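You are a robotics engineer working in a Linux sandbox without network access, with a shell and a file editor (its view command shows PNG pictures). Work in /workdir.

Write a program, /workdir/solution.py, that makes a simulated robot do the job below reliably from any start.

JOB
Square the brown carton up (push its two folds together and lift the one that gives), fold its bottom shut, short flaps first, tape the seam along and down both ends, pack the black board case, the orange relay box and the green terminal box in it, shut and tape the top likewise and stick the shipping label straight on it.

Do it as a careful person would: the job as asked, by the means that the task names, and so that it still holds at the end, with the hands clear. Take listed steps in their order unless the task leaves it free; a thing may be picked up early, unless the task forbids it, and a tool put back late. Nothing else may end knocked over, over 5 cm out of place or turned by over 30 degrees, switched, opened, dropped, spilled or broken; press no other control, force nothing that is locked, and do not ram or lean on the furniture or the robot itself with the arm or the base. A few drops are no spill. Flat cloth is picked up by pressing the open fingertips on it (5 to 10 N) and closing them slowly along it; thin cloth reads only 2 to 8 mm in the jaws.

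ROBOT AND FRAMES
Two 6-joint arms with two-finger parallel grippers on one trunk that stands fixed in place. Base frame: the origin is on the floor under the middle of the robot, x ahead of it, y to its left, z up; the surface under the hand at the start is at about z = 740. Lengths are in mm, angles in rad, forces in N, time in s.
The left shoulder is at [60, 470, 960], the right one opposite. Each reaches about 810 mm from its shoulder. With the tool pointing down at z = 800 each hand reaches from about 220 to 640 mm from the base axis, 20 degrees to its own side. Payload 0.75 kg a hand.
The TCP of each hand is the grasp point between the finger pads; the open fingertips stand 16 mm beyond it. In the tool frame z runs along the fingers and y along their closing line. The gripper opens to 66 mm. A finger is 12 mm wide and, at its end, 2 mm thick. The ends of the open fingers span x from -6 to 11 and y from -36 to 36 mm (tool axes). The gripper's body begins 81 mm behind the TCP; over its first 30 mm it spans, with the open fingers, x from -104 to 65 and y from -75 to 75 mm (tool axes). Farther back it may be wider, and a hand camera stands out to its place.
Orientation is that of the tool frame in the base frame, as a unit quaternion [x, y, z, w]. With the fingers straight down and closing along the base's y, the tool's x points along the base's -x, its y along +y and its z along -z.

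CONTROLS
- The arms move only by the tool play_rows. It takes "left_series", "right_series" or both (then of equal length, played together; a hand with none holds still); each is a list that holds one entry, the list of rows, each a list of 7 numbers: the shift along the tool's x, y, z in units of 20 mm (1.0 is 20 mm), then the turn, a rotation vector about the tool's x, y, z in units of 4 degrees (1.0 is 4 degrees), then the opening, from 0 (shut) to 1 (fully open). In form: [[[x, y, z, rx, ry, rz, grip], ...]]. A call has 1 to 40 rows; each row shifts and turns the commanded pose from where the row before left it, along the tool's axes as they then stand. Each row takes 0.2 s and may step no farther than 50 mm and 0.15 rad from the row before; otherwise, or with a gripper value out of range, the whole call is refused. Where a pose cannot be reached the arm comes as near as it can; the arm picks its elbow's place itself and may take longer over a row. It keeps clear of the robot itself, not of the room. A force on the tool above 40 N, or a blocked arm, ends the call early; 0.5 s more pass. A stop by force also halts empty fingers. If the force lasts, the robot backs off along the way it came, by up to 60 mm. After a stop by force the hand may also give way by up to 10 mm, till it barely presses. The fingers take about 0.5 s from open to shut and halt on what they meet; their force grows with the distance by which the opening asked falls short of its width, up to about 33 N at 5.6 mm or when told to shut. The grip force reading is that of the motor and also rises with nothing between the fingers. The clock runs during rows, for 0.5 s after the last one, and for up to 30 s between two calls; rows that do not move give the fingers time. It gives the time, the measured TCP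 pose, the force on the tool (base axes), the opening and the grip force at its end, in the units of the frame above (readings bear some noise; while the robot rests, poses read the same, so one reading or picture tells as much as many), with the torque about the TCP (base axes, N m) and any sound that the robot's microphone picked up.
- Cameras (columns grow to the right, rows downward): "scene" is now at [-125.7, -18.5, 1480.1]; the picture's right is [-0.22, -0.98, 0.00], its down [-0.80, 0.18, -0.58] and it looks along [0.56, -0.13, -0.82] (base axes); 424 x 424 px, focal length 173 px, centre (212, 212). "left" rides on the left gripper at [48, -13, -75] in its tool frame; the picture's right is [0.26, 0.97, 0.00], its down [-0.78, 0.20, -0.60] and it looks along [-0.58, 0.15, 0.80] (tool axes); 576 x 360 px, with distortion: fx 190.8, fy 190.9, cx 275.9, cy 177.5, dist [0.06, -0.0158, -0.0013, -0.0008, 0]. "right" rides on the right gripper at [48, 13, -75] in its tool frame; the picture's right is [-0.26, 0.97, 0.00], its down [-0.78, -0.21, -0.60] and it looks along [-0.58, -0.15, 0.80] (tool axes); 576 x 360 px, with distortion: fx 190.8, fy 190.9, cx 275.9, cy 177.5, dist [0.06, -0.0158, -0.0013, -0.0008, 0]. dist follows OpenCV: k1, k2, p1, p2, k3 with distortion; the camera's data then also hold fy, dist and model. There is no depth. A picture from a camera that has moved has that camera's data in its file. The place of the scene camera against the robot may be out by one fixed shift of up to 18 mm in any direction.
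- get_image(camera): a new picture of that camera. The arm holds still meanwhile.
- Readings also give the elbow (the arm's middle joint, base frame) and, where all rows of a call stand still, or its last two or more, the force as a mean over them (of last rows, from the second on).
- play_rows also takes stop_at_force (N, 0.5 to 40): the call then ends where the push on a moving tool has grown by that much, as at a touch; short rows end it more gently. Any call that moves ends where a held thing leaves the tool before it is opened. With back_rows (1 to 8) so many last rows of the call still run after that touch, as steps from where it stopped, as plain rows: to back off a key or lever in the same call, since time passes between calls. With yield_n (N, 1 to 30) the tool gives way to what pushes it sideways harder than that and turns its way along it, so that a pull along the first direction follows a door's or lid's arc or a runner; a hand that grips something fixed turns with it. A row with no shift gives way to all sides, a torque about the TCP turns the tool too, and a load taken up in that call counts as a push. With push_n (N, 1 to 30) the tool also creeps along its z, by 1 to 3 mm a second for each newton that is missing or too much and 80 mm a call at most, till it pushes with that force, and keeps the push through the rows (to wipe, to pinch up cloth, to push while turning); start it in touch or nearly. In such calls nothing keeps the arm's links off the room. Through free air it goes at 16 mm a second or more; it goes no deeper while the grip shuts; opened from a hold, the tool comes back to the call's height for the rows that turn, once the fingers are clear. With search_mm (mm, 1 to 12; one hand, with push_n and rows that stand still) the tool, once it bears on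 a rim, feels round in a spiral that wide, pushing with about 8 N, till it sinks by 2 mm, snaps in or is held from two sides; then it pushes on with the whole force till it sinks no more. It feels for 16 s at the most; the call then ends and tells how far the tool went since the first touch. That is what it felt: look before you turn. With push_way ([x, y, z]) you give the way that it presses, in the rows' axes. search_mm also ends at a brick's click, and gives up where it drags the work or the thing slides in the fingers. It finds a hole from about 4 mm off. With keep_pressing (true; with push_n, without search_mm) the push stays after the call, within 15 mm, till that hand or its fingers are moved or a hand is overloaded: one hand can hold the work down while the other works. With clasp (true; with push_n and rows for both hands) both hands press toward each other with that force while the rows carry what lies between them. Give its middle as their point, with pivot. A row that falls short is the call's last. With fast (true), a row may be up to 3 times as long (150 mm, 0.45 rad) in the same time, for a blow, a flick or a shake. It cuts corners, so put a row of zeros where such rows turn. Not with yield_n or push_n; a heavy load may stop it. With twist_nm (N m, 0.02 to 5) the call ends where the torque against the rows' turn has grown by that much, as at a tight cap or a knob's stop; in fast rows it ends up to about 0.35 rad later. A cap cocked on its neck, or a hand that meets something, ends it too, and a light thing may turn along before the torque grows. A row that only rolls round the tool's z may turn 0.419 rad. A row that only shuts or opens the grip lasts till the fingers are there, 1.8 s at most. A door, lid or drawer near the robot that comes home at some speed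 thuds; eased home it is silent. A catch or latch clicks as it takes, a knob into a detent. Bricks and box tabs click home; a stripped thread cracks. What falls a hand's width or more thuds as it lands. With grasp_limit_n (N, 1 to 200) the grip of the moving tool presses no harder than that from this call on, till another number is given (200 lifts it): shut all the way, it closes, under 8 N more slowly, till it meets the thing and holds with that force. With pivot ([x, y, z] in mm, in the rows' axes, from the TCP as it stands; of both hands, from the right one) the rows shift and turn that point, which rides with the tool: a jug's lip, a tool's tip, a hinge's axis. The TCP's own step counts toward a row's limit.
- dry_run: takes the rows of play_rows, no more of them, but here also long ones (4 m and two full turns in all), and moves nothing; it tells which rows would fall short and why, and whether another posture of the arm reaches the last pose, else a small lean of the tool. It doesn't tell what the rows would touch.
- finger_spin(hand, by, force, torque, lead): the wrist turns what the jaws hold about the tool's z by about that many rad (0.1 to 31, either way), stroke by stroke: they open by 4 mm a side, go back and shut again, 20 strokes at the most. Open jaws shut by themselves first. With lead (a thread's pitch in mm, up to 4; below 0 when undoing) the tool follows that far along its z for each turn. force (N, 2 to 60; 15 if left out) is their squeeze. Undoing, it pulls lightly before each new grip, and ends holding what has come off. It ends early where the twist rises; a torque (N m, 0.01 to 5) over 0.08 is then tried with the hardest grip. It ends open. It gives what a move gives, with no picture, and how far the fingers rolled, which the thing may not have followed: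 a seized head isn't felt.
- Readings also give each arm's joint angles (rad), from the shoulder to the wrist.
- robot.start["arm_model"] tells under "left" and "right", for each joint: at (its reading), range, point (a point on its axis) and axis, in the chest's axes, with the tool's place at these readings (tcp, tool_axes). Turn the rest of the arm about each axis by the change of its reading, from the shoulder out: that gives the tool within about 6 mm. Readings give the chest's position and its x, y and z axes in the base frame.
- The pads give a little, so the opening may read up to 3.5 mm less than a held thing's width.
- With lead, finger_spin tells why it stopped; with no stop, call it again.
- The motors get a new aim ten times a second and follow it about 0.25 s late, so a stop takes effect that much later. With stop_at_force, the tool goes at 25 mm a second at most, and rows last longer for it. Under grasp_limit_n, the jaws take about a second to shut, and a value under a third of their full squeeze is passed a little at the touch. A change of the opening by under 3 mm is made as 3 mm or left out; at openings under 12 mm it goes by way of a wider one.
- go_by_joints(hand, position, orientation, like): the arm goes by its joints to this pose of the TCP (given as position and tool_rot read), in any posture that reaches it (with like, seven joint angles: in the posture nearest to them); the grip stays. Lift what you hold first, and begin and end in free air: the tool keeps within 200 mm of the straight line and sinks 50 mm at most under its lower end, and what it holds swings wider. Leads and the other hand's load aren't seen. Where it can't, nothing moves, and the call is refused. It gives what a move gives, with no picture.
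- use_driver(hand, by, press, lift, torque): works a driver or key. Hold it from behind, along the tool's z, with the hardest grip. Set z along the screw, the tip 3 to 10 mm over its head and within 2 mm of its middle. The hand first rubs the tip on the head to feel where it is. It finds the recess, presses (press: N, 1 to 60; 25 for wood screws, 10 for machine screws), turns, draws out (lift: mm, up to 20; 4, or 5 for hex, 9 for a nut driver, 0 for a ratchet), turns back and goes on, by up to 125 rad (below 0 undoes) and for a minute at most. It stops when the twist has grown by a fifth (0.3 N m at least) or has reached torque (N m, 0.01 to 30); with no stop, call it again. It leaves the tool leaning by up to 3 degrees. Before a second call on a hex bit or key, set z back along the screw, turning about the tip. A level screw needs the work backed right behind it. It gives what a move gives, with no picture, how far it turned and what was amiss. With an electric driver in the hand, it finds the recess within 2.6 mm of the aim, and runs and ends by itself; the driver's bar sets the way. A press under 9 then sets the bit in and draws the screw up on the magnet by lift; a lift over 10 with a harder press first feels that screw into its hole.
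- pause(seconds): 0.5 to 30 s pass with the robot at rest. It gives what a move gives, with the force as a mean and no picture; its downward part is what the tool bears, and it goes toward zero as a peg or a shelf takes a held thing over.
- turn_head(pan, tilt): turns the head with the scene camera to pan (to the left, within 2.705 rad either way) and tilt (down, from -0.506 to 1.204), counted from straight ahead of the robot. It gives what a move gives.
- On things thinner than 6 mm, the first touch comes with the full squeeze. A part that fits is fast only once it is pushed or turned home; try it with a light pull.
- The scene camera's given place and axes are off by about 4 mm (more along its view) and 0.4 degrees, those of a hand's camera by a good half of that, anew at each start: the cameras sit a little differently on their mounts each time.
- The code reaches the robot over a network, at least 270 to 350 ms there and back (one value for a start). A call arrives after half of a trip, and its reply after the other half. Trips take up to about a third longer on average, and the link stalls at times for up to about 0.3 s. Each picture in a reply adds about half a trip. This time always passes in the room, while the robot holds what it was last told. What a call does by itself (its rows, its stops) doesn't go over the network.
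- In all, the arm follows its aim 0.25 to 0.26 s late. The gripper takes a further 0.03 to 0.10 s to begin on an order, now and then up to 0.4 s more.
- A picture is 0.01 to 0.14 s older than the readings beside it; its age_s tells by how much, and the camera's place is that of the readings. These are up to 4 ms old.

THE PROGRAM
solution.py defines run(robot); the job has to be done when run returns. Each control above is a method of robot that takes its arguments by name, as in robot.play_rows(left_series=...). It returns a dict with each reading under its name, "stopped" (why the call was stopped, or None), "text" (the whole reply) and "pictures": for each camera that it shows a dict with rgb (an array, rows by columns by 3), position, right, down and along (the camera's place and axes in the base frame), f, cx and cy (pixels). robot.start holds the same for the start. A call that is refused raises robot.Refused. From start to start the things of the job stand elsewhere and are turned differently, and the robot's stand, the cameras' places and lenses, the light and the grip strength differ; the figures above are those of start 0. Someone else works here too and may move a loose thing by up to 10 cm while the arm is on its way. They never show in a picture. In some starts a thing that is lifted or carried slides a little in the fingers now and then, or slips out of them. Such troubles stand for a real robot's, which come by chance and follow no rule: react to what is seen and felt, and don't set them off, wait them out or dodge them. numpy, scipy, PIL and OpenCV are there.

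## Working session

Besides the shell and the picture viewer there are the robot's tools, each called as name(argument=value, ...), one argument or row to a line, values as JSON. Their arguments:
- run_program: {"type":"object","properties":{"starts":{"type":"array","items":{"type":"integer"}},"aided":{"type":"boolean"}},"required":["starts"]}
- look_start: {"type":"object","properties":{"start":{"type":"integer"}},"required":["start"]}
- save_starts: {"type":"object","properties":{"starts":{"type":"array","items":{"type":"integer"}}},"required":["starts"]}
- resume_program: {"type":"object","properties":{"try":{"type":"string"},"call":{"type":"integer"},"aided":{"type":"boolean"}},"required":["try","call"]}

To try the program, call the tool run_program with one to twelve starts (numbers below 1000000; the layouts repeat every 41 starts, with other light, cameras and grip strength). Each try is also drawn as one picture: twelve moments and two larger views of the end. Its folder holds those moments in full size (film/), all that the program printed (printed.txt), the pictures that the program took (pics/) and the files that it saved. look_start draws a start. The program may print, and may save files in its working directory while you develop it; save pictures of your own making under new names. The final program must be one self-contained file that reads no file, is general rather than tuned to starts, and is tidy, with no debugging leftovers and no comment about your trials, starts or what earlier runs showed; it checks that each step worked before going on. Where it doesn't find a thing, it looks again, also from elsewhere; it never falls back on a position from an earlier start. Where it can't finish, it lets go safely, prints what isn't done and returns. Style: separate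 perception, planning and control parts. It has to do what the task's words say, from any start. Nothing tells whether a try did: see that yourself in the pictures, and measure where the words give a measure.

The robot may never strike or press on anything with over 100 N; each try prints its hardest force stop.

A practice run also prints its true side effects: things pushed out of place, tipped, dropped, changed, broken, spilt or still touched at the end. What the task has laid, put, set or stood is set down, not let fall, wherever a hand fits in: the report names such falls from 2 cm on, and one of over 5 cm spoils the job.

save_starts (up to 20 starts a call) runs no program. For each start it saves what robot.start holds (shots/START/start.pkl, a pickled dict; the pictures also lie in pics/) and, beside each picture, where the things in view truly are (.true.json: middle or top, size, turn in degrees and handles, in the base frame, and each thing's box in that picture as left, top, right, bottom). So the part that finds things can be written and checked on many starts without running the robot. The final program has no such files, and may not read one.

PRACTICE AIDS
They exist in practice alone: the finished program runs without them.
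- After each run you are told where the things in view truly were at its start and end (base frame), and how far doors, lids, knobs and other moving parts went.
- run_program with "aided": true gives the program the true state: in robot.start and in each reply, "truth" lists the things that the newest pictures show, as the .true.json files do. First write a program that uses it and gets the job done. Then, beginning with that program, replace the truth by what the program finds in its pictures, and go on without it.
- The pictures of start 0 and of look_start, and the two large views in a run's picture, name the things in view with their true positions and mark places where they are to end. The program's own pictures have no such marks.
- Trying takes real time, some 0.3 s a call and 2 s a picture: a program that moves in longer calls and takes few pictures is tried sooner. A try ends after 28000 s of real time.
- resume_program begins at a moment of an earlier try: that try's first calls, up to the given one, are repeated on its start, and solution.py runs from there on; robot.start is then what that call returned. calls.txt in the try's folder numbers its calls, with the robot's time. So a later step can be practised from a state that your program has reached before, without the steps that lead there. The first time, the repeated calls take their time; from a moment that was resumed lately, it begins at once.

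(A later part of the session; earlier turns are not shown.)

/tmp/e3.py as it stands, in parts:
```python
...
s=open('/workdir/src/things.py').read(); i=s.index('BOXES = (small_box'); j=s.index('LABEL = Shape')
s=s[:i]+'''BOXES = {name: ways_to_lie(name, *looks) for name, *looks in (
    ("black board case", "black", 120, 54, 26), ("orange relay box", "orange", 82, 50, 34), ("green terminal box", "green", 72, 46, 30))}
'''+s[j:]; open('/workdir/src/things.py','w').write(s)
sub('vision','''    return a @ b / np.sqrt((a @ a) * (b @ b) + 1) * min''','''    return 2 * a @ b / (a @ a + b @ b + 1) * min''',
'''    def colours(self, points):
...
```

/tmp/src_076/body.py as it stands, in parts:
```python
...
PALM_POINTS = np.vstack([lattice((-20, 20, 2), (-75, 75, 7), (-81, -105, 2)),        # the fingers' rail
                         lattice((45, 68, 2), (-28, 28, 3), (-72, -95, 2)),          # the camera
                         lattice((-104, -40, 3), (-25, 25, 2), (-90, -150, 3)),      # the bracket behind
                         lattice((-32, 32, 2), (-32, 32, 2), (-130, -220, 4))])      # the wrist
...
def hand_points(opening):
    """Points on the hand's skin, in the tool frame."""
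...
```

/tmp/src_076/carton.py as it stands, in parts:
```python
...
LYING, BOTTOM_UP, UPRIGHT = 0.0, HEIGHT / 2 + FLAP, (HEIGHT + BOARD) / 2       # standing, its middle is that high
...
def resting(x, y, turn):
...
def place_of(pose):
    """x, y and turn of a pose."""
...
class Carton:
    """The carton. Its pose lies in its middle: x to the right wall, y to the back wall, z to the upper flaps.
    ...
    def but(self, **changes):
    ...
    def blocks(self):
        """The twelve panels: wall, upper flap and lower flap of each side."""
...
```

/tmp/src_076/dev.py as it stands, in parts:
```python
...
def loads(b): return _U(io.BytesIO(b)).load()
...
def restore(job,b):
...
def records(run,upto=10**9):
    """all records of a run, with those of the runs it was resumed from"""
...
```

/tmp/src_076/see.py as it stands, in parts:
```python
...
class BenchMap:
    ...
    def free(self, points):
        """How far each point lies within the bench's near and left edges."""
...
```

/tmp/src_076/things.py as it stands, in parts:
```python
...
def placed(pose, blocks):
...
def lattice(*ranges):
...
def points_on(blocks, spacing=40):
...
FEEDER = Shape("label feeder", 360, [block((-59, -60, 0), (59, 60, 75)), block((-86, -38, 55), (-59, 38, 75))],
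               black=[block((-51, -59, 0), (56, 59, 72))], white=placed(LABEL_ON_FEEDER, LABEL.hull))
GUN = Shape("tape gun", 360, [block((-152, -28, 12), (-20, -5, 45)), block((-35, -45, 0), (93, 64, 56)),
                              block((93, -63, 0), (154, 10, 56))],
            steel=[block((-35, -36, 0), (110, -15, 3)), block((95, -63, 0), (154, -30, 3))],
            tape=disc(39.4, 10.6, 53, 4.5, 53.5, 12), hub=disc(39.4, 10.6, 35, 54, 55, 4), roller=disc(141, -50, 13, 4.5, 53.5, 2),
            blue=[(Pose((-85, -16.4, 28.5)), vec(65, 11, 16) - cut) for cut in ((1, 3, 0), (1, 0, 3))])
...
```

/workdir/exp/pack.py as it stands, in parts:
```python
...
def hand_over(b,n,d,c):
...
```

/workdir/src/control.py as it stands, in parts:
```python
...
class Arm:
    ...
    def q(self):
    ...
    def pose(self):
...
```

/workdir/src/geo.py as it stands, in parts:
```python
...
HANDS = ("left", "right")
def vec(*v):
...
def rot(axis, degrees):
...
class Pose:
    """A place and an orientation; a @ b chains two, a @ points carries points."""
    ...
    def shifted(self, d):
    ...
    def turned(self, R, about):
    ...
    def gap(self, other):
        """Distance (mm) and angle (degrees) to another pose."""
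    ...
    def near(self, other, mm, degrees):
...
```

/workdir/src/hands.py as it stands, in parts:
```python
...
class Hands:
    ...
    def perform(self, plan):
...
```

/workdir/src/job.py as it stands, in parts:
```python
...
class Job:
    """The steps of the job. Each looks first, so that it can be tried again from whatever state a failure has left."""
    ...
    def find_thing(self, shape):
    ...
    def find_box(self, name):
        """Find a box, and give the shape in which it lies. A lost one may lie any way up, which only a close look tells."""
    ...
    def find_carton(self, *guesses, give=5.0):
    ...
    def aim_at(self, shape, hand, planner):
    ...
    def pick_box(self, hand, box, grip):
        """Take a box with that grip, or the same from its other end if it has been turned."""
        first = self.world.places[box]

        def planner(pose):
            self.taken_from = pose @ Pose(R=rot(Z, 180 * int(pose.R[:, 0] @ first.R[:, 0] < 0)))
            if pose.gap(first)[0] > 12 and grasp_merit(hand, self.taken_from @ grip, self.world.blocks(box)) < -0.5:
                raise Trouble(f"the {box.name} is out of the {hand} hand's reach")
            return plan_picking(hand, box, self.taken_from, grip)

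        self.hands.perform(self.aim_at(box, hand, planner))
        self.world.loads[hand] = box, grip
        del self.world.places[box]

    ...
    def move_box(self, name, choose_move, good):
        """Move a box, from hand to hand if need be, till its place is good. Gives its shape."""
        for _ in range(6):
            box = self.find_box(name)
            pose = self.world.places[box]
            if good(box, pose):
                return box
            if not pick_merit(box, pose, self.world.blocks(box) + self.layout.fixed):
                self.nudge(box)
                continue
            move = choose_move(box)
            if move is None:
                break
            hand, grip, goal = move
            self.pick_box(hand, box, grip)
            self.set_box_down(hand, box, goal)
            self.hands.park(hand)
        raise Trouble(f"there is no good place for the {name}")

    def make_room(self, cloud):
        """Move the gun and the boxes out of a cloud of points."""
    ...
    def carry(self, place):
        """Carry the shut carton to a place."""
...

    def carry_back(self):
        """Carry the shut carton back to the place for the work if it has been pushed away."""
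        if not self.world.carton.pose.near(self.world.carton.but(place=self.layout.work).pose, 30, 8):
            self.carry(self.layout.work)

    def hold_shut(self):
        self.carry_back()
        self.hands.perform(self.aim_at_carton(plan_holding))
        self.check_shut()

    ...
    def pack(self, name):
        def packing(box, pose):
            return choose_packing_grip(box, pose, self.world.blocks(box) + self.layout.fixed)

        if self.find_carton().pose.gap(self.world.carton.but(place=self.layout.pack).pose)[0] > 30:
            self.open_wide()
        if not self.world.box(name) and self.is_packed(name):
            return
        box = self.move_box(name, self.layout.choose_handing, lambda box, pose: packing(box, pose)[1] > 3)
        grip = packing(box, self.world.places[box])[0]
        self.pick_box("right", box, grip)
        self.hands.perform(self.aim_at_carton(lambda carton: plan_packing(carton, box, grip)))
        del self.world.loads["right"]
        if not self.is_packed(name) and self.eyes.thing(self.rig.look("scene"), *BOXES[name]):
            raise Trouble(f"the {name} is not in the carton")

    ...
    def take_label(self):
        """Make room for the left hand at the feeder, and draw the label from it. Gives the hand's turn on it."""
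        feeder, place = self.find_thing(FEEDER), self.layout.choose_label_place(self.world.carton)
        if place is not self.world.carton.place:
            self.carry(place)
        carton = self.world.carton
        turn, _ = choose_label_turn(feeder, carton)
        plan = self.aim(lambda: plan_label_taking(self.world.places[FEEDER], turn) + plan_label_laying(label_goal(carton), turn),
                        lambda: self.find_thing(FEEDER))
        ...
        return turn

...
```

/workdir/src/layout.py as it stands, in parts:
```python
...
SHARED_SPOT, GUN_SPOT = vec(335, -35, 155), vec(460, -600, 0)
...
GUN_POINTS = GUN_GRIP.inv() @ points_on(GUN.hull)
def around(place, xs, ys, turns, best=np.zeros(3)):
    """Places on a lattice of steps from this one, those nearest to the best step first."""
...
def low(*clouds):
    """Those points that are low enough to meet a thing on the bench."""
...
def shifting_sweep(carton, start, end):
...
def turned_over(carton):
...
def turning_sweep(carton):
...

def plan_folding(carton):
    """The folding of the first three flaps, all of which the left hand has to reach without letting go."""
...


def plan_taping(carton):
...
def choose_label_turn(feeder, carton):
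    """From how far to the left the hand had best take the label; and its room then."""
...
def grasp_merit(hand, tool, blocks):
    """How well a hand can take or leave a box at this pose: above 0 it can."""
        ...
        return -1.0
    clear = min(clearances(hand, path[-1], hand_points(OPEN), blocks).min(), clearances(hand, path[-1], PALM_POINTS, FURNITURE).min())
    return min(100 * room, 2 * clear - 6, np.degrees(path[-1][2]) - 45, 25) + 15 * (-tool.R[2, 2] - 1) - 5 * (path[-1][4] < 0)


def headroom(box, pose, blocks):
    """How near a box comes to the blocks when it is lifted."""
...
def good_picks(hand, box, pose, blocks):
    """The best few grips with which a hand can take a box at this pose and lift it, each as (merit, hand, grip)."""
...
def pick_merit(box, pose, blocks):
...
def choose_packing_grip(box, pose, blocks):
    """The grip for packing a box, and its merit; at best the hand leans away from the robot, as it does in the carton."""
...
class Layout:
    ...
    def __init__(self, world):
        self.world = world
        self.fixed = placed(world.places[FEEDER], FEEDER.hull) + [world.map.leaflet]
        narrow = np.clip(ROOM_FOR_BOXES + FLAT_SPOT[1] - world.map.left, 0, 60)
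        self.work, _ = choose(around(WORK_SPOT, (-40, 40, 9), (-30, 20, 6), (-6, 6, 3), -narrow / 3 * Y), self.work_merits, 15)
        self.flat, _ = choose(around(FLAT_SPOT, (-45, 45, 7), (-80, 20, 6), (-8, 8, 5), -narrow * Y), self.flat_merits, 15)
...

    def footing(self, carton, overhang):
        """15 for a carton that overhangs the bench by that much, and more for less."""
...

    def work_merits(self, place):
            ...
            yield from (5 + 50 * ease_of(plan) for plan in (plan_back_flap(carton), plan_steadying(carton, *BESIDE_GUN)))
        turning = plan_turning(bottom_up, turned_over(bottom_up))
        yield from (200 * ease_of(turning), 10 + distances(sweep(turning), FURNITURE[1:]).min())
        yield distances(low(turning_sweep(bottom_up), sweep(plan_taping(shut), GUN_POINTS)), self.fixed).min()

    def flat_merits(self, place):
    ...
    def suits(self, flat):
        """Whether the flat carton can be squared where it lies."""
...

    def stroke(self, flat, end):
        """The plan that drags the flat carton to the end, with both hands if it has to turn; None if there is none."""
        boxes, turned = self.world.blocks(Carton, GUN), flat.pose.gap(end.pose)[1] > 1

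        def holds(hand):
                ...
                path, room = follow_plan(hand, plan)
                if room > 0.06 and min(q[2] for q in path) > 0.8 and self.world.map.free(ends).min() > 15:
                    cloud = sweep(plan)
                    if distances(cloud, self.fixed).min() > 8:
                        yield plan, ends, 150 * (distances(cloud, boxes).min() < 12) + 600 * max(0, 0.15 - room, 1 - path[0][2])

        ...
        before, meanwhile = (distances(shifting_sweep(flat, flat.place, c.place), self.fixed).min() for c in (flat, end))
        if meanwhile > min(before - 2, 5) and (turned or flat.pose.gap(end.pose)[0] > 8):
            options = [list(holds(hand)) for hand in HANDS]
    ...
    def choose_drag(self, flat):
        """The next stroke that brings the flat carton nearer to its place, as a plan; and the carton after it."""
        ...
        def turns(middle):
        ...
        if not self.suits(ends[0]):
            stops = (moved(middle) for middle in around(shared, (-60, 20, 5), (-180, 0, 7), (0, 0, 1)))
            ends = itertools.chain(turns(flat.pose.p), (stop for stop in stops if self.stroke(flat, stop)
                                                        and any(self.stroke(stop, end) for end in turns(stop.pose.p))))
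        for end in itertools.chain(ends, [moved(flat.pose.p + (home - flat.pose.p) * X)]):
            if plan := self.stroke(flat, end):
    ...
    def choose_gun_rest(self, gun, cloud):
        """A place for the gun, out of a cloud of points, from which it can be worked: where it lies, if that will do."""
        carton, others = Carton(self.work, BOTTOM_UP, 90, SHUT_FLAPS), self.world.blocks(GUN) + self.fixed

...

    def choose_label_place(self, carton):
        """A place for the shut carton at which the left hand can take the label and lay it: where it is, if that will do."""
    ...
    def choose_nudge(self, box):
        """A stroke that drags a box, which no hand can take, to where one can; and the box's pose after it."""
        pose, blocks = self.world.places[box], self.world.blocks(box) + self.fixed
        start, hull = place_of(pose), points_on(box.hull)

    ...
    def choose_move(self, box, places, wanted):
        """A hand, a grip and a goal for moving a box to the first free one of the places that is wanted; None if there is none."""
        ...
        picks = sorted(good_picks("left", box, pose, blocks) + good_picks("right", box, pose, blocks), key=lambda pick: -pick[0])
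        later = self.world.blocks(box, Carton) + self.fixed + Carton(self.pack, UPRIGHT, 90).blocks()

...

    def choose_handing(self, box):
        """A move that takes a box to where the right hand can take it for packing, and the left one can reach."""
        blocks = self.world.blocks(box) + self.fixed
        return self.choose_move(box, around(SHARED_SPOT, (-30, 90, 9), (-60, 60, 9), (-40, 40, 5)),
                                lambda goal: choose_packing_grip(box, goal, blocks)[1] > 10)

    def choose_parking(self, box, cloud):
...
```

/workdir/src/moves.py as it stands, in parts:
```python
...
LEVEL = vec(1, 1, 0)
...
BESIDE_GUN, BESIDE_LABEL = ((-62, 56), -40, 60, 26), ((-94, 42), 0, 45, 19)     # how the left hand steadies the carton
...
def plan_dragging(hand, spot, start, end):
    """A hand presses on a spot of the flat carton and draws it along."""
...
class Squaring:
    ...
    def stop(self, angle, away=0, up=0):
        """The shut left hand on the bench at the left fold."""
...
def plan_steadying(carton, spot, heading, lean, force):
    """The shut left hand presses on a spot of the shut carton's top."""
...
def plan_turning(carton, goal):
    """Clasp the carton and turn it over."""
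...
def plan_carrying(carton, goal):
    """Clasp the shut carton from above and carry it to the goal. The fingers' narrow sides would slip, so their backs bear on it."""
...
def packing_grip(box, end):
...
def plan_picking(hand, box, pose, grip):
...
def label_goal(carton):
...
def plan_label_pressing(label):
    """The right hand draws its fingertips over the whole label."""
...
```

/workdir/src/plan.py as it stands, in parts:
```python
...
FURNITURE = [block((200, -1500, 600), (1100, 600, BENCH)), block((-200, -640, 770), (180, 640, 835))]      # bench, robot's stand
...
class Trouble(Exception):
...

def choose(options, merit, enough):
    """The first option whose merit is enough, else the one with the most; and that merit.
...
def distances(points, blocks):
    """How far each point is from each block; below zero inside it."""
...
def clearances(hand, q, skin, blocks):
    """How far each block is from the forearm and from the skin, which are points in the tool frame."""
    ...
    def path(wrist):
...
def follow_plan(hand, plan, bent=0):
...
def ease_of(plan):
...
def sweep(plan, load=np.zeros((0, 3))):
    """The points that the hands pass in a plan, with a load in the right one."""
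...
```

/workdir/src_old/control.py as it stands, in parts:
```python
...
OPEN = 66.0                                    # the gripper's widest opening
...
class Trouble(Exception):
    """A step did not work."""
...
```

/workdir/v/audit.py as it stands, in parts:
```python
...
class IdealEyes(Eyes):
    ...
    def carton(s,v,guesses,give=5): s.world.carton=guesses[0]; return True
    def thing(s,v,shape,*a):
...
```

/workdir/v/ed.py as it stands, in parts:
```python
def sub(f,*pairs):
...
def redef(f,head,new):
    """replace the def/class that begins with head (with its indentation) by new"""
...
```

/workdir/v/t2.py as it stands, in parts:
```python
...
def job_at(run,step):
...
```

View /workdir/v/a.png

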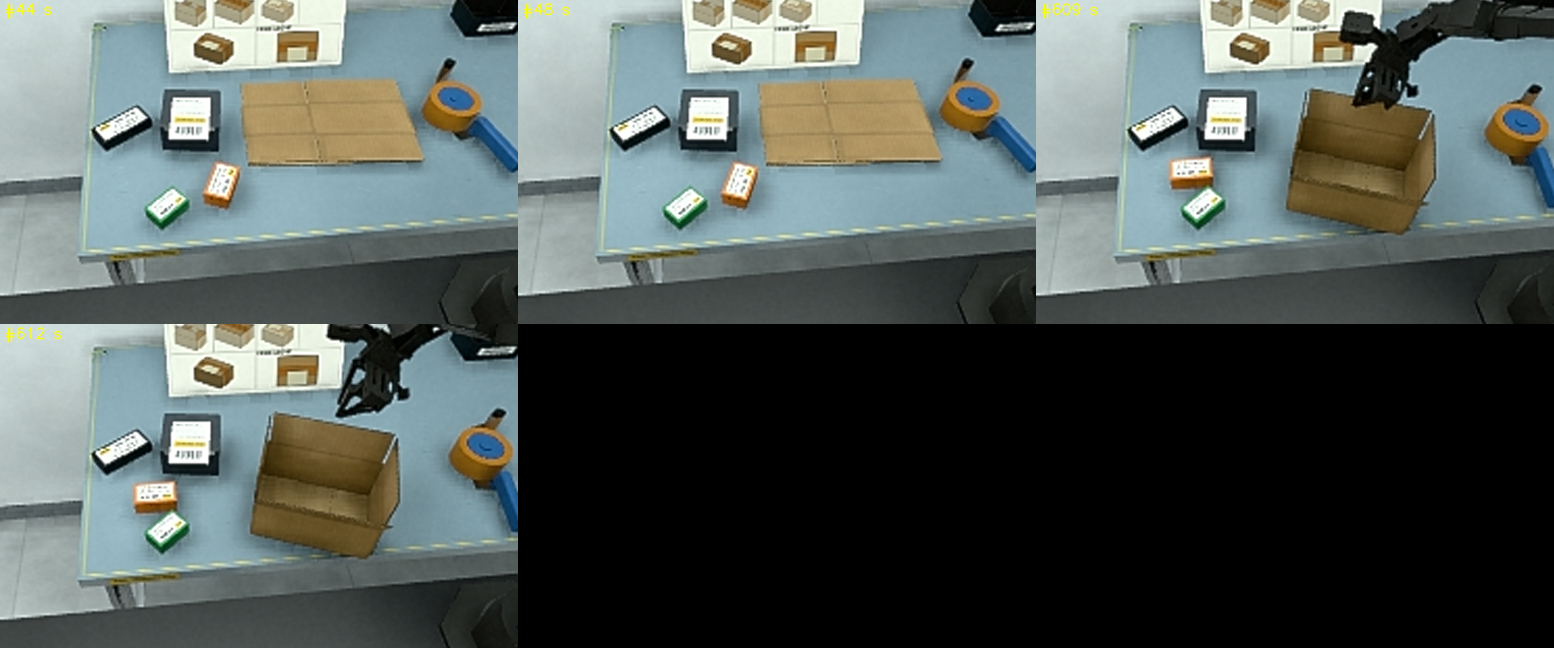

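```bash
cd /workdir && cat > /tmp/d27.py <<'E'
import sys; sys.path.insert(0,'/workdir/v')
from t2 import *
J={}
for r in records('079_start27'):
    if r[0]=='start': s0=r[2]
    if r[0]=='step' and r[2]==2 and not J: job=Job(types.SimpleNamespace(start=s0)); restore(job,r[3]); J[0]=1
    if r[0]=='eye' and r[2]=='carton' and 88<r[1]<330: J[r[1]]=loads(r[6])[2]
L=job.layout; last=None
for n,W in list(J.items())[1:]:
    if W.carton.stance!=LYING or W.carton.angle>10 or last is not None and np.abs(W.carton.place-last).max()<3: continue
    last=W.carton.place; L.world=W; t0=time.time()
    if L.suits(W.carton): print(n,W.carton.place,'suits'); break
    plan,end=L.choose_drag(W.carton); print(n,W.carton.place,'->',end.place,list(plan[0]),'%.0fs'%(time.time()-t0))
W=J[100]; L.world=W
for place in ((372,-186,-96),(426,-206,-96),(366,-185,-96),(430,-210,-96)):
    flat=Carton(vec(*place)); print(place,flat.pose.p, 'before %.0f'%distances(shifting_sweep(flat,flat.place,flat.place),L.fixed).min())
    home=Carton(L.flat).pose.p; shared=home+(-100-L.flat[1])*Y
    for share in (1,.5):
      for goal in (home,shared,(home+flat.pose.p)/2,flat.pose.p):
        end=flat.but(place=place_of(resting(*flat.place).turned(rot(Z,share*28),flat.pose.p).shifted(LEVEL*(goal-flat.pose.p))))
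        o=[]
        for hand in HANDS:
            ys=[]
            for spot in lattice((-90, 240, 7), (-95, 95, 5), (7, 7, 1)):
                plan = plan_dragging(hand, spot, flat.place, end.place); ends = np.array([resting(*c.place) @ spot for c in (flat, end)]); path, room = follow_plan(hand, plan)
                if room > 0.06 and min(q[2] for q in path) > 0.8 and W.map.free(ends).min() > 15: ys.append((int(ends[0,1]),int(distances(sweep(plan), L.fixed).min())))
            o.append(ys if hand=='left' else len(ys))
        print('  ',share,end.place,'meanwhile %.0f'%distances(shifting_sweep(flat,flat.place,end.place),L.fixed).min(),o)
E
python3 /tmp/d27.py 2>&1 | tail -60
```

```text
89 [ 378.2 -187.4  -96.1] -> [ 366.  -185.   -96.1] ['right'] 2s
100 [ 371.6 -185.5  -95.9] -> [ 425.8 -214.9  -95.9] ['right'] 2s
112 [ 425.5 -206.2  -95.8] -> [ 365.6 -184.9  -95.8] ['right'] 1s
126 [ 371.9 -185.2  -95.8] -> [ 425.6 -214.9  -95.8] ['right'] 1s
137 [ 425.9 -205.5  -95.8] -> [ 365.7 -184.9  -95.8] ['right'] 1s
148 [ 372.6 -185.1  -96. ] -> [ 426. -215.  -96.] ['right'] 1s
159 [ 424.6 -208.2  -95.6] -> [ 365.4 -184.9  -95.6] ['right'] 1s
177 [ 371.3 -185.4  -95.6] -> [ 425.4 -214.9  -95.6] ['right'] 1s
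190 [ 426.4 -208.7  -96. ] -> [ 365.9 -184.9  -96. ] ['right'] 1s
202 [ 372.4 -185.2  -95.5] -> [ 425.3 -214.9  -95.5] ['right'] 1s
215 [ 425.1 -205.3  -95.4] -> [ 365.1 -184.9  -95.4] ['right'] 1s
226 [ 371.4 -184.9  -95.8] -> [ 425.6 -214.9  -95.8] ['right'] 1s
239 [ 425.8 -209.2  -95.8] -> [ 365.7 -184.9  -95.8] ['right'] 1s
251 [ 372.1 -185.8  -95.5] -> [ 425.3 -214.9  -95.5] ['right'] 1s
263 [ 425.4 -204.9  -95.4] -> [ 365.2 -184.9  -95.4] ['right'] 1s
280 [ 371.7 -185.2  -95.1] -> [ 424.8 -214.8  -95.1] ['right'] 1s
295 [ 425.1 -208.7  -94.9] -> [ 364.4 -184.8  -94.9] ['right'] 1s
308 [ 368.9 -186.   -93.4] -> [ 363.2 -200.7  -68. ] ['left', 'right'] 0s
324 [ 350.8 -207.2  -64.4] -> [ 385.7 -211.9  -64.4] ['right'] 0s
(372, -186, -96) [ 364.2 -260.5  745.8] before 10
   1 [ 390. -210.  -68.] meanwhile 1 [[(-96, 40), (-101, 14), (-106, -3)], 22]
   1 [ 390. -100.  -68.] meanwhile -4 [[], 15]
   1 [ 363.  -200.5  -68. ] meanwhile 5 [[(-101, 12), (-106, -4), (-151, 37)], 20]
   1 [ 336.1 -191.   -68. ] meanwhile 4 [[(-151, 36)], 18]
   0.5 [ 407.6 -205.3  -82. ] meanwhile -2 [[(-96, 32), (-101, 2), (-106, -4), (-146, 56)], 22]
   0.5 [407.6 -95.3 -82. ] meanwhile -9 [[], 13]
   0.5 [ 380.7 -195.8  -82. ] meanwhile 0 [[(-96, 41), (-101, 15), (-106, -2), (-146, 73), (-151, 38)], 22]
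   0.5 [ 353.7 -186.3  -82. ] meanwhile 4 [[(-106, -4), (-151, 37)], 19]
(426, -206, -96) [ 418.2 -280.5  745.8] before 23
   1 [ 390. -210.  -68.] meanwhile -3 [[(-111, 33), (-116, -1)], 24]
   1 [ 390. -100.  -68.] meanwhile -8 [[], 23]
   1 [ 390.  -210.5  -68. ] meanwhile -3 [[(-111, 33), (-116, -1)], 24]
   1 [ 390.1 -211.   -68. ] meanwhile -2 [[(-111, 33), (-116, -1)], 23]
   0.5 [ 407.6 -205.3  -82. ] meanwhile -2 [[(-111, 34), (-116, 2), (-166, 35)], 25]
   0.5 [407.6 -95.3 -82. ] meanwhile -9 [[], 22]
   0.5 [ 407.7 -205.8  -82. ] meanwhile -1 [[(-111, 34), (-116, 1), (-166, 34)], 25]
   0.5 [ 407.7 -206.3  -82. ] meanwhile -1 [[(-111, 34), (-116, 1), (-166, 34)], 25]
(366, -185, -96) [ 358.2 -259.5  745.8] before 10
   1 [ 390. -210.  -68.] meanwhile 3 [[(-100, 19), (-105, 1)], 22]
   1 [ 390. -100.  -68.] meanwhile -4 [[(-199, 51)], 13]
   1 [ 360. -200.  -68.] meanwhile 5 [[(-105, 0), (-150, 41)], 20]
   1 [ 330.1 -190.   -68. ] meanwhile 7 [[(-150, 40)], 18]
   0.5 [ 407.6 -205.3  -82. ] meanwhile -2 [[(-100, 2), (-105, -4), (-145, 55)], 22]
   0.5 [407.6 -95.3 -82. ] meanwhile -9 [[(-199, 46)], 13]
   0.5 [ 377.7 -195.3  -82. ] meanwhile 3 [[(-100, 20), (-105, 2), (-145, 77), (-150, 41)], 23]
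   0.5 [ 347.7 -185.3  -82. ] meanwhile 7 [[(-105, 1), (-150, 41)], 19]
(430, -210, -96) [ 422.2 -284.5  745.8] before 26
   1 [ 390. -210.  -68.] meanwhile -2 [[(-115, 31), (-120, -4)], 23]
   1 [ 390. -100.  -68.] meanwhile -8 [[], 23]
   1 [ 392.  -212.5  -68. ] meanwhile -0 [[(-115, 31), (-120, -4)], 24]
   1 [ 394.1 -215.   -68. ] meanwhile 1 [[(-115, 31), (-120, -4)], 24]
   0.5 [ 407.6 -205.3  -82. ] meanwhile -2 [[(-115, 32), (-120, -2)], 24]
   0.5 [407.6 -95.3 -82. ] meanwhile -9 [[], 22]
   0.5 [ 409.7 -207.8  -82. ] meanwhile 1 [[(-115, 32), (-120, -2), (-165, 66)], 25]
   0.5 [ 411.7 -210.3  -82. ] meanwhile 3 [[(-115, 32), (-120, -2), (-165, 66)], 25]
```

```bash
cd /workdir && cat > /tmp/h27.py <<'E'
import sys; sys.path.insert(0,'/workdir/v')
from t2 import *
job=job_at('079_start27',8); L=job.layout; W=job.world
box=W.box('black board case'); pose=W.places[box]; blocks=W.blocks(box)+L.fixed
print({s.name:place_of(p) for s,p in W.places.items()})
print([(round(m),h) for m,h,g in good_picks('left',box,pose,blocks)+good_picks('right',box,pose,blocks)])
picks=good_picks('left',box,pose,blocks); t0=time.time(); n=0
for place in lattice((300,500,11),(-140,120,14),(0,160,9)):
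    goal=resting(*place); points=goal@points_on(box.hull)
    if W.map.free(points).min()>-12 and distances(points,blocks).min()>12 and headroom(box,goal,blocks)>12:
        m=choose_packing_grip(box,goal,blocks)[1]
        if m>3:
            p=max(grasp_merit('left',goal@Pose(R=rot(Z,t))@g,blocks) for _,_,g in picks for t in (0,180)); print(place,round(m),round(p),end='; '); n+=1
print(n,time.time()-t0)
E
python3 /tmp/h27.py 2>&1 | tail -20; cat v/aud; cat v/audit.py 2>/dev/null | head -80
```

```text
{'label feeder': array([563.4, -29.6,  -7.7]), 'tape gun': array([ 449.4, -638.9,   -9.6]), 'black board case': array([583. , 120. , 122.5]), 'orange relay box': array([448.3,  52.3,  91.8]), 'green terminal box': array([364.2,  32.6, 125.9])}
[(22, 'left'), (22, 'left'), (21, 'left'), (21, 'left'), (20, 'left'), (20, 'left'), (20, 'left')]
[360. -60. 160.] 7 24; 1 0.18523120880126953
#!/bin/bash
cd /workdir; n=$#; h=$(( (n+1)/2 ))
(timeout 560 python3 v/audit.py ${@:1:$h} > /tmp/a1.txt 2>&1 & [ $n -gt 1 ] && timeout 560 python3 v/audit.py ${@:$((h+1))} > /tmp/a2.txt 2>&1; wait)
cat /tmp/a1.txt /tmp/a2.txt | sed -E 's/ [bog]:L\(3[2-6][05] -[35][05] (155|-25)\)//g; s/G\([^)]*\)(s|[0-9]+)/G\1/g; s/ (Gs )?G12//g; s/ Gs \|/ |/' | cut -c1-260
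import sys; sys.path.insert(0,'/workdir/v')
import lib; from lib import *
import traceback
NAMES={'label feeder':FEEDER,'blue tape gun':GUN,**{n:b[0] for n,b in BOXES.items()}}
_Rig=Rig
class IdealRig(Rig):
    def __init__(s,robot): _Rig.__init__(s,robot); s.rows=0; s.worst={}; s.step=''
    def note(s,k,v):
        k=(s.step,k); s.worst[k]=min(s.worst.get(k,1e9),v)
    def play(s,paths,rest=0):
        s.heard="rip"
        for h,path in paths.items():
            a=s.arms[h]; s.rows+=(len(path)+rest+5)/len(paths); o=s.arms['left' if h=='right' else 'right']
            for q,op,push in path[::-3]:
                s.note('ease '+h,ease(q)*100)
                skin=np.vstack([hand_points(max(op,a.gap))]+[points_on([i]) for i in s.world.load(h,Pose())])
                for shape,pose in s.world.places.items():
                    if tool_pose(h,q).gap(pose)[0]<500 and shape is not s.target: s.note(shape.name.split()[0]+' '+h,clearances(h,q,skin,placed(pose,shape.hull)).min()+5)
                if s.world.map: s.note('leaflet '+h,clearances(h,q,skin,[s.world.map.leaflet]).min()+5)
                s.note('stand '+h,clearances(h,q,skin,FURNITURE[1:]).min())
                if abs(push).max()>3: s.note('q3 '+h,np.degrees(q[2])-45)
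            a.goal=a.q_read=q=path[-1][0]; a.opening=path[-1][1]; a.push=path[-1][2]
            if a.opening>0 or not getattr(a,'held',0): a.gap=a.opening; a.held=0
    def move(s,holds=None,**k):
        if holds: a=s.arms['right' if k.get('right') is not None else 'left']; a.held=a.gap=holds
        _Rig.move(s,holds=holds,**k)
    def jump(s,h,q): a=s.arms[h]; a.goal=a.q_read=q; a.exact=True; s.rows+=10
    def look(s,c): s.rows+=3
class IdealEyes(Eyes):
    def views(s,*a): return []
    def flat_carton(s,v): s.world.carton=Carton(s.flat); return True
    def calibrate(s,v): pass
    def bench(s):
        S=s.S; hid=s.world.blocks()
        for h in HANDS: hid+=arm_blocks(h,np.delete(np.array(S[h+'_joint angles']),2),66)
        v=View(S["pictures"]["scene"]); v.hidden=hid; s.world.map=BenchMap(v,points_on(s.world.blocks(Carton)))
    def carton(s,v,guesses,give=5): s.world.carton=guesses[0]; return True
    def thing(s,v,shape,*a):
        if shape not in s.world.places: s.world.places[shape]=s.true[shape]
        return True
    def closely(s,shape,h): s.rig.target=shape; return True
    def gun_grip(s): return GUN_GRIP
    def share(s,cam,pts,paint,*a):
        if paint=="lit tape": return 1.*(s.world.carton.stance==BOTTOM_UP)
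        if paint=="print" and cam=="scene": s.lab=getattr(s,"lab",-1)+1; return s.lab
        return 1
LAY=pickle.load(open('/workdir/v/layouts.pkl','rb'))
Rig,Eyes=IdealRig,IdealEyes
def layout_of(n):
    flat,P=LAY[n][:2]; return None,{sh:resting(*P[sh.name]) for sh in NAMES.values()},flat
def plot(job,cloud=None):
    W=job.world; im=np.full((600,1300,3),255,np.uint8); px=lambda p:np.c_[400-p[:,1],780-p[:,0]].astype(np.int32)
    def poly(b,c):
        for pose,half in b: cv2.polylines(im,[cv2.convexHull(px(pose@(CORNERS*half)))],True,c,1)
    if job.layout:
        for p in job.layout.taken if cloud is None else cloud:
            if p[2]<830: cv2.circle(im,tuple(map(int,px(p[None])[0])),2,(255,0,0) if p[2]<785 else (255,190,190),-1)
    poly(W.blocks(),(0,0,0)); poly([W.map.leaflet],(0,0,255)); cv2.polylines(im,[px(vec(W.map.near,W.map.left,0)+np.array([(600,0,0),(0,0,0),(0,-1400,0.)]))],False,(0,160,0),2)
    return cv2.resize(im,None,fx=.5,fy=.5,interpolation=cv2.INTER_AREA)
def audit(n,verbose=False,skip_cal=True):
    S=start(n); T,true,flat=layout_of(n)
    for shape in NAMES.values():
        if shape not in true: print(n,'missing',shape.name); true[shape]=resting(600,300,0) if shape is not GUN else resting(470,-600,0)
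    lib.Rig,lib.Eyes=IdealRig,IdealEyes; lib.print=lambda *a:None
    job=Job(types.SimpleNamespace(start=S)); rig=job.rig; rig.world=job.world; rig.target=None; e=job.eyes; e.S,e.T,e.true,e.flat=S,T,true,flat
    ev=[]; t0=time.time()
    def spy(o,name,f):
        g=getattr(o,name)
        def w(*a,**k): r=g(*a,**k); ev.append(f(r,*a)); return r
        setattr(o,name,w)
    I=lambda v:'(%s)'%' '.join('%.0f'%x for x in v)
    spy(job,'set_box_down',lambda r,h,b,g:'%s:%s%s'%(b.name[0],h[0].upper(),I(place_of(g))))
    spy(job,'grasp_gun',lambda r,p:'G'+I(place_of(job.world.places[GUN]))+(str(job.gun_roll) if len(r)==6 else 's'))
    spy(job,'carry',lambda r,p:'C'+I(p)); spy(job,'take_label',lambda r:'T%d/%.0f'%(r,choose_label_turn(job.world.places[FEEDER],job.world.carton)[1]))
    spy(job.hands,'park',lambda *a:setattr(rig,'target',None) or '')
    for name,step in job.steps():
        rig.step=name.split()[0]+name[-3:]; t1=time.time()
        try:
            if skip_cal and name.startswith('find the carton'): job.hands.park(*HANDS); e.flat_carton(None)
            else:
```

```bash
cd /workdir && cp -r src /tmp/src_079 && cat v/ed.py && sed -n 80,140p v/audit.py && python3 - <<'E'
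import sys; sys.path.insert(0,'/workdir/v')
from ed import *
sub('layout','''    clear = min(clearances(hand, path[-1], hand_points(OPEN), blocks).min(), clearances(hand, path[-1], PALM_POINTS, FURNITURE).min())
''','''    clear = min(clearances(hand, path[-1], skin, others).min() - spare
                for skin, others, spare in ((hand_points(OPEN), blocks, 0), (PALM_POINTS, blocks, 10), (PALM_POINTS, FURNITURE, 0)))
''',
'''        self.fixed = placed(world.places[FEEDER], FEEDER.hull) + [world.map.leaflet]
''','''        self.fixed = placed(world.places[FEEDER], FEEDER.hull) + [world.map.leaflet]
        self.caution = 0.0                         # how much wider a berth to give things, as a hand has met one
''',
'''    def footing(self, carton, overhang):''','''    def beside(self, *things):
        """The blocks of all other things."""
        return [(pose, half + self.caution) for pose, half in self.world.blocks(*things) + self.fixed]

    def footing(self, carton, overhang):''',
'''        turning = plan_turning(bottom_up, turned_over(bottom_up))
        yield from (200 * ease_of(turning), 10 + distances(sweep(turning), FURNITURE[1:]).min())
        yield distances(low(turning_sweep(bottom_up), sweep(plan_taping(shut), GUN_POINTS)), self.fixed).min()
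''','''        yield from self.turning_merits(bottom_up, 10)
        yield distances(low(sweep(plan_taping(shut), GUN_POINTS)), self.fixed).min()

    def turning_merits(self, carton, spare=-4):
        plan = plan_turning(carton, turned_over(carton))
        yield from (200 * ease_of(plan), spare + distances(sweep(plan), FURNITURE[1:]).min())
        yield distances(turning_sweep(carton), self.fixed).min()

    def label_merits(self, carton):
        yield choose_label_turn(self.world.places[FEEDER], carton)[1]
        yield 200 * ease_of(plan_steadying(carton, *BESIDE_LABEL) + plan_label_pressing(label_goal(carton)))
''',
'''    def stroke(self, flat, end):
        """The plan that drags the flat carton to the end, with both hands if it has to turn; None if there is none."""''',
'''    def stroke(self, flat, end, spare=0):
        """The plan that drags the flat carton to the end, with both hands if it has to turn; None if there is none with so much to spare."""''',
'''                if room > 0.06 and min(q[2] for q in path) > 0.8 and self.world.map.free(ends).min() > 15:
                    cloud = sweep(plan)
                    if distances(cloud, self.fixed).min() > 8:''','''                if room > 0.06 + spare / 300 and min(q[2] for q in path) > 0.8 and self.world.map.free(ends).min() > 15 + spare:
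                    cloud = sweep(plan)
                    if distances(cloud, self.fixed).min() > 8 + spare:''',
'''        if meanwhile > min(before - 2, 5) and''','''        if meanwhile > min(before - 2, spare) and''',
'''            stops = (moved(middle) for middle in around(shared, (-60, 20, 5), (-180, 0, 7), (0, 0, 1)))
            ends = itertools.chain(turns(flat.pose.p), (stop for stop in stops if self.stroke(flat, stop)
                                                        and any(self.stroke(stop, end) for end in turns(stop.pose.p))))
''','''            stops = [moved(middle) for middle in around(shared, (-60, 20, 5), (-180, 0, 7), (0, 0, 1))]
            ends = itertools.chain(turns(flat.pose.p), (stop for spare in (7, 0) for stop in stops if self.stroke(flat, stop)
                                                        and any(self.stroke(stop, end, spare) for end in turns(stop.pose.p))))
''',
'''self.world.blocks(GUN) + self.fixed''','''self.beside(GUN)''',
'''        pose, blocks = self.world.places[box], self.world.blocks(box) + self.fixed
        start, hull''','''        pose, blocks = self.world.places[box], self.beside(box)
        start, hull''',
'''        pose, blocks = self.world.places[box], self.world.blocks(box) + self.fixed
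        picks =''','''        pose, blocks = self.world.places[box], self.beside(box)
        picks =''',
'''self.world.blocks(box, Carton) + self.fixed + Carton(''','''self.beside(box, Carton) + Carton(''',
'''def plan_folding(carton):''','''def handing_sweep(box):
    pose = resting(*SHARED_SPOT)
    return low(sweep(plan_picking("right", box, pose, packing_grip(box, -1))), pose @ points_on(box.hull))


def plan_folding(carton):''')
redef('layout','    def choose_label_place(','''    def choose_place(self, carton, merits):
        """A place for the shut carton that has these merits, and to which it can be carried: where it is, if that will do."""
        def merit(place):
            goal, moved = carton.but(place=place), place is not carton.place
            yield from (term + 5 * (not moved) for term in merits(goal))
            if moved:
                plan = plan_carrying(carton, goal)
                yield from (self.footing(goal, 35), 200 * ease_of(plan))
                yield distances(low(sweep(plan), shifting_sweep(carton, carton.place, place)), self.beside(Carton)).min()

        return choose([carton.place, *around(self.work, (-20, 60, 5), (-100, 40, 8), (0, 21, 4))], merit, 15)[0]
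''')
redef('layout','    def choose_handing(','''    def choose_handing(self, box):
        """A move that takes a box to where the right hand can take it for packing, and the left one can reach."""
        blocks, places = self.beside(box), around(SHARED_SPOT, (-30, 90, 9), (-60, 60, 9), (-40, 40, 5))
        return (self.choose_move(box, places, lambda goal: choose_packing_grip(box, goal, blocks)[1] > 10)
                or self.choose_move(box, places, lambda goal: choose_packing_grip(box, goal, blocks)[1] > 5))
''')
sub('job','''        self.hands.perform(self.aim_at(box, hand, planner))
        self.world.loads[hand] = box, grip''','''        plan = self.aim_at(box, hand, planner)
        self.layout.caution += 5
        self.hands.perform(plan[:3])
        self.layout.caution = 0.0
        self.hands.perform(plan[3:])
        self.world.loads[hand] = box, grip''',
'''pick_merit(box, pose, self.world.blocks(box) + self.layout.fixed)''','''pick_merit(box, pose, self.layout.beside(box))''',
'''choose_packing_grip(box, pose, self.world.blocks(box) + self.layout.fixed)''','''choose_packing_grip(box, pose, self.layout.beside(box))''',
'''        box = self.move_box(name, self.layout.choose_handing, lambda box, pose: packing(box, pose)[1] > 3)
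''','''        try:
            box = hand_over()
        except Crowded:
            self.make_room(handing_sweep(self.find_box(name)))
            box = hand_over()
''',
'''        if self.find_carton().pose.gap(self.world.carton.but(place=self.layout.pack)''','''        def hand_over():
            return self.move_box(name, self.layout.choose_handing, lambda box, pose: packing(box, pose)[1] > 3)

        if self.find_carton().pose.gap(self.world.carton.but(place=self.layout.pack)''',
'''raise Trouble(f"there is no good place for the {name}")''','''raise Crowded(f"there is no good place for the {name}")''',
'''    def carry_back(self):
        """Carry the shut carton back to the place for the work if it has been pushed away."""
        if not self.world.carton.pose.near(self.world.carton.but(place=self.layout.work).pose, 30, 8):
            self.carry(self.layout.work)

    def hold_shut(self):
        self.carry_back()
''','''    def carry_for(self, merits):
        """Carry the shut carton to a place with these merits, unless it stands at one."""
        place = self.layout.choose_place(self.world.carton, merits)
        if place is not self.world.carton.place:
            self.carry(place)

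    def hold_shut(self):
        if not self.world.carton.pose.near(self.world.carton.but(place=self.layout.work).pose, 30, 8):
            self.carry(self.layout.work)
''',
'''            self.carry_back()
            self.make_room(turning''','''            self.carry_for(self.layout.turning_merits)
            self.make_room(turning''',
'''        feeder, place = self.find_thing(FEEDER), self.layout.choose_label_place(self.world.carton)
        if place is not self.world.carton.place:
            self.carry(place)
''','''        feeder = self.find_thing(FEEDER)
        self.carry_for(self.layout.label_merits)
''')
sub('plan','''def choose(options, merit, enough):''','''class Crowded(Trouble):
    """There is no room for a thing."""


def choose(options, merit, enough):''')
E
cat mk; cat src/control.py
```

```text
def sub(f,*pairs):
    p='/workdir/src/%s.py'%f; s=open(p).read()
    for a,b in zip(pairs[::2],pairs[1::2]):
        assert s.count(a)==1,(f,s.count(a),a); s=s.replace(a,b)
    open(p,'w').write(s)
def redef(f,head,new):
    """replace the def/class that begins with head (with its indentation) by new"""
    import re
    p='/workdir/src/%s.py'%f; s=open(p).read(); assert s.count('\n'+head)==1,(f,head,s.count('\n'+head)); i=s.index('\n'+head)+1; ind=len(head)-len(head.lstrip())
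    m=re.search(r'\n+(?= {0,%d}\S)'%ind,s[i:]); j=i+m.start() if m else len(s.rstrip('\n'))
    s=s[:i]+new.strip('\n')+s[j:] if new else s[:i].rstrip('\n')+s[j:]
    open(p,'w').write(s)
            else:
                if 'label' in name: rig.target=FEEDER
                step()
        except Trouble as tr:
            ev.append('FAIL %s: %s'%(name,tr))
            if verbose: traceback.print_exc()
            break
        if name.startswith('find the other'):
            L=job.layout; ev.append(' '.join(k+I(getattr(L,k)) for k,d in (('flat',FLAT_SPOT),('work',WORK_SPOT),('pack',PACK_SPOT)) if (getattr(L,k)!=d).any()))
            spy(L,'choose_nudge',lambda r,b:(setattr(rig,'target',b),'N%s:%s%s'%(b.name[0],list(r[0][0])[0][0],I(place_of(r[1]))))[1]); spy(L,'choose_drag',lambda r,f:'D'+''.join(h[0] for h in HANDS if h in r[0][0]))
        if verbose: print(name,'%.1f s cpu'%(time.time()-t1),rig.rows/5)
    print(n,I(flat),'%.0fs cpu%.0f'%(rig.rows/5,time.time()-t0),*[x for x,_ in itertools.groupby(x for x in ev if x)],'|',*['%s/%s=%.0f'%(*k,v) for k,v in rig.worst.items() if v<(3 if not verbose else 15) and k[1]!="stand right"],flush=True)
    return job
if __name__=='__main__':
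    ims=[plot(audit(int(n),len(sys.argv)==2)) for n in sys.argv[1:]]
    if len(ims)<9: tile(ims,min(2,len(ims)))
#!/usr/bin/env python3
"""mk [RUN STEP [CALL]] [stop=N] [exp=file] | mk final"""
import sys,os,subprocess,time
os.chdir('/workdir'); a=[x for x in sys.argv[1:] if '=' not in x]; k=dict(x.split('=') for x in sys.argv[1:] if '=' in x)
text='\n\n'.join(open('src/%s.py'%f).read() for f in open('src/ORDER').read().split())
if a!=['final']:
    text+='\n\n'+open('src/dev.py').read()+(open(k['exp']).read() if 'exp' in k else ''); args=''
    if a:
        g={}; exec(compile(text,'x','exec'),g); d=os.path.basename(g['run_dir'](a[0]))
        n=[r[1] for r in g['records'](d) if r[0]=='step' and r[2]==int(a[1])][-1]
        args=',%r,%s,%s'%(d,a[1],a[2] if len(a)>2 else n); print('resume',d,'call',a[2] if len(a)>2 else n)
    text+='\ndef run(robot): dev_run(robot%s,stop=%s)\n'%(args,k.get('stop'))
open('solution.py','w').write(text); compile(text,'solution.py','exec'); print(time.strftime('%T'),len(text.split('\n')),'lines')
# ---------------------------------------------------------------- control: the soft arms
SAG = np.radians(vec(0, 0.15, 0.125, 0.42, 0.1, 0))         # rad a joint gives per N m of the arm's weight
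DRAG = np.radians(vec(0.09, 0.15, 0.35, 0.18, 0.2, 0.22))   # rad a joint trails its aim, by friction
LOAD_DRAG = np.radians(vec(0, 0.088, 0, 0, 0, 0))           # and that much more per N m
GIVE = np.radians(vec(0.75, 0.22, 0.14, 0.55, 0.3, 0))      # rad a joint gives per N m of a push


class Arm:
    """One arm: where it truly is, and what must be commanded to bring it to a true pose."""

    def __init__(self, hand, reading):
        self.hand = hand
        self.zero = np.zeros(6)        # the true joint angles less the read ones
        self.trim = np.zeros(6)        # the learnt rest of the tracking error
        self.read(reading)
        self.opening = min(OPEN, self.gap)
        self.stand()

    def read(self, reading):
        self.q_read = np.delete(np.array(reading[self.hand + "_joint angles"], float), 2)
        self.gap = reading[self.hand + "_finger_gap"]

    def stand(self):
        """Take the place where the arm stands for its goal; what the robot aims at is then only roughly known."""
        self.goal, self.push = self.q, NO_PUSH
        self.heading = np.zeros(6)     # the way each joint last went
        self.aim, self.exact = tool_pose(self.hand, self.q_read), False

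    def calibrate(self, zero):
        self.goal, self.zero = self.goal + zero - self.zero, zero

    @property
    def q(self):
        return self.q_read + self.zero

    @property
    def pose(self):
        return tool_pose(self.hand, self.q)

    @property
    def target(self):
        return tool_pose(self.hand, self.goal)

    @property
    def miss(self):
        return self.pose.p - self.target.p

    def holds(self, width):
        return max(width / 3, width - 5) < self.gap < width + 5

    def command(self, q, push):
        """Take q as the next goal, pushing with that force there, and give the pose to command for it."""
        self.heading = np.clip(self.heading + (q - self.goal) / np.radians(0.15), -1, 1)
        self.goal, self.push = q, push
        torques = weight_torques(self.hand, q)
        lead = (DRAG + LOAD_DRAG * np.abs(torques)) * self.heading - SAG * torques - self.trim
        lead += GIVE * joint_torques(self.hand, q, [(5, self.target @ (12 * Z), push)])
        return tool_pose(self.hand, q - self.zero + lead)

    def learn(self):
        """Take the present miss into the trim, so that the next command makes it good."""
        miss = self.q - self.goal
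        large = np.abs(miss) > np.radians(0.07)
        self.trim = np.clip(self.trim + miss * large, -0.06, 0.06)
        self.heading = np.where(large, -np.sign(miss), self.heading)


class Rig:
    """Both arms and the cameras."""

    def __init__(self, robot):
        self.robot = robot
        self.arms = {hand: Arm(hand, robot.start) for hand in HANDS}
        self.mounts = dict.fromkeys(HANDS + ("scene",), Pose())     # a camera's true pose in the frame given for it
        self.gains = dict.fromkeys(self.mounts, np.ones(3))         # what undoes a camera's colour cast
        self.heard = ""

    def call(self, name, **arguments):
        try:
            reply = getattr(self.robot, name)(**arguments)
        except self.robot.Refused as refusal:
            raise Trouble(f"{name} was refused: {refusal}") from None
        self.heard += str(reply.get("heard", ""))
        if "left_position" in reply:
            for arm in self.arms.values():
                arm.read(reply)
        if reply.get("stopped") or "short by" in reply["text"]:
            for hand, arm in self.arms.items():
                if hand + "_series" in arguments or arguments.get("hand") == hand:
                    arm.stand()
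            raise Trouble(f"a move ended early: {reply.get('stopped') or 'it was out of reach'}")
        return reply

    def look(self, camera):
        picture = self.call("get_image", camera=camera)["pictures"][camera]
        return View(picture, self.mounts[camera], self.arms.get(camera), self.gains[camera])

    def play(self, paths, rest=0):
        """Run equally long lists of (joint angles, opening, push), easing into the end, and rest for some rows."""
        aims = [[(self.arms[hand].command(q, push), opening) for q, opening, push in path] for hand, path in paths.items()]
        arms, steps, rows = [self.arms[hand] for hand in paths], list(zip(*aims)), {hand: [] for hand in paths}
        for step in steps:
            size = np.max([vec(*arm.aim.gap(pose)) / (48, 8.2) for arm, (pose, _) in zip(arms, step)])
            shares = [1 / left for left in range(int(size) + 1, 0, -1)]
            if step is steps[-1]:
                shares[-1:] = [0.55, 0.67] * int(size > 0.03) + [1] * (1 + rest)
            for arm, (pose, opening) in zip(arms, step):
                for share in shares:
                    via = arm.aim.toward(pose, share)
                    shift = arm.aim.inv() @ via
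                    rows[arm.hand].append(np.r_[shift.p / 20, np.degrees(rotvec(shift.R)) / 4, opening / OPEN].round(9).tolist())
                    arm.aim, arm.opening = via, opening
        for first in range(0, len(rows[arms[0].hand]), 40):
            self.call("play_rows", **{hand + "_series": [series[first:first + 40]] for hand, series in rows.items()})

    def move(self, left=None, right=None, pace=20, turn=5, rest=0, settle=0, holds=None, within=np.inf):
        """Go in straight lines through waypoints, at most pace mm and turn degrees a row.

        A waypoint is a pose, an opening, a force to push with, or a tuple of these. Then the hands may settle;
        they have to end within so many mm of their goals; and holds is the width of what the right hand, or else
        the left one, has to have in its fingers."""
        ways, paths = {}, {}
        for arm, way in zip(self.arms.values(), (left, right)):
            if way is not None:
                now = (arm.target, arm.opening, arm.push)
                ways[arm.hand], paths[arm.hand] = [now] + waypoints(way, *now), [(arm.goal,)]
        for i in range(max(map(len, ways.values())) - 1):
            legs = {hand: (way[min(i, len(way) - 1)], way[min(i + 1, len(way) - 1)]) for hand, way in ways.items()}
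            count = 1 + int(np.max([vec(*a[0].gap(b[0]), np.linalg.norm(b[2] - a[2])) / (pace, turn, 3)
                                    for a, b in legs.values()]) - 1e-3)
            for hand, ((start, _, before), (end, opening, push)) in legs.items():
                for share in np.arange(1, count + 1) / count:
                    q = solve_arm(hand, start.toward(end, share), paths[hand][-1][0])
                    if joint_room(q) < 0:
                        raise Trouble(f"the {hand} arm cannot reach {end.p.round()}")
                    paths[hand].append((q, opening, before + share * (push - before)))
        self.play({hand: path[1:] for hand, path in paths.items()}, rest)
        if settle:
            self.settle(*ways, height=settle)
        for arm in map(self.arms.get, ways):
            if arm.pose.gap(arm.target)[0] > within:
                raise Trouble(f"the {arm.hand} hand is held up")
        holder = self.arms[list(ways)[-1]]
        if holds and not holder.holds(holds):
            raise Trouble(f"the {holder.hand} fingers read {holder.gap:.0f} mm instead of {holds:.0f} mm")

    def settle(self, *hands, height=1.5):
        """Make good what the soft joints fall short of the goal; only in free air."""
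        for _ in range(3):
            off = [arm for arm in map(self.arms.get, hands)
                   if (vec(*arm.pose.gap(arm.target), abs(arm.miss[2])) > (1.5, 0.75, height)).any()]
            for arm in off:
                arm.learn()
            if off:
                self.play({arm.hand: [(arm.goal, arm.opening, arm.push)] for arm in off})

    def swing(self, hand, way, rest=0):
        """Go by the joints through a list of joint angles; rows cannot pass a straight wrist."""
        arm = self.arms[hand]
        arm.trim = np.zeros(6)
        self.play({hand: [(q, arm.opening, NO_PUSH) for a, b in zip([arm.goal] + way, way)
                          for q in np.linspace(a, b, int(np.abs((b - a) * JOINT_PACE).max()) + 2)[1:]]}, rest)

    def jump(self, hand, q):
        """Go to nearby joint angles by the robot's own way; after that, its aim is known exactly."""
        arm = self.arms[hand]
        moved = copy.copy(arm)
        aim = moved.command(q, NO_PUSH)
        self.call("go_by_joints", hand=hand, position=aim.p.tolist(), orientation=Rotation.from_matrix(aim.R).as_quat().tolist(),
                  like=np.insert(q - arm.zero, 2, 0).tolist())
        arm.goal, arm.heading, arm.push, arm.aim, arm.exact = q, moved.heading, NO_PUSH, aim, True
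```

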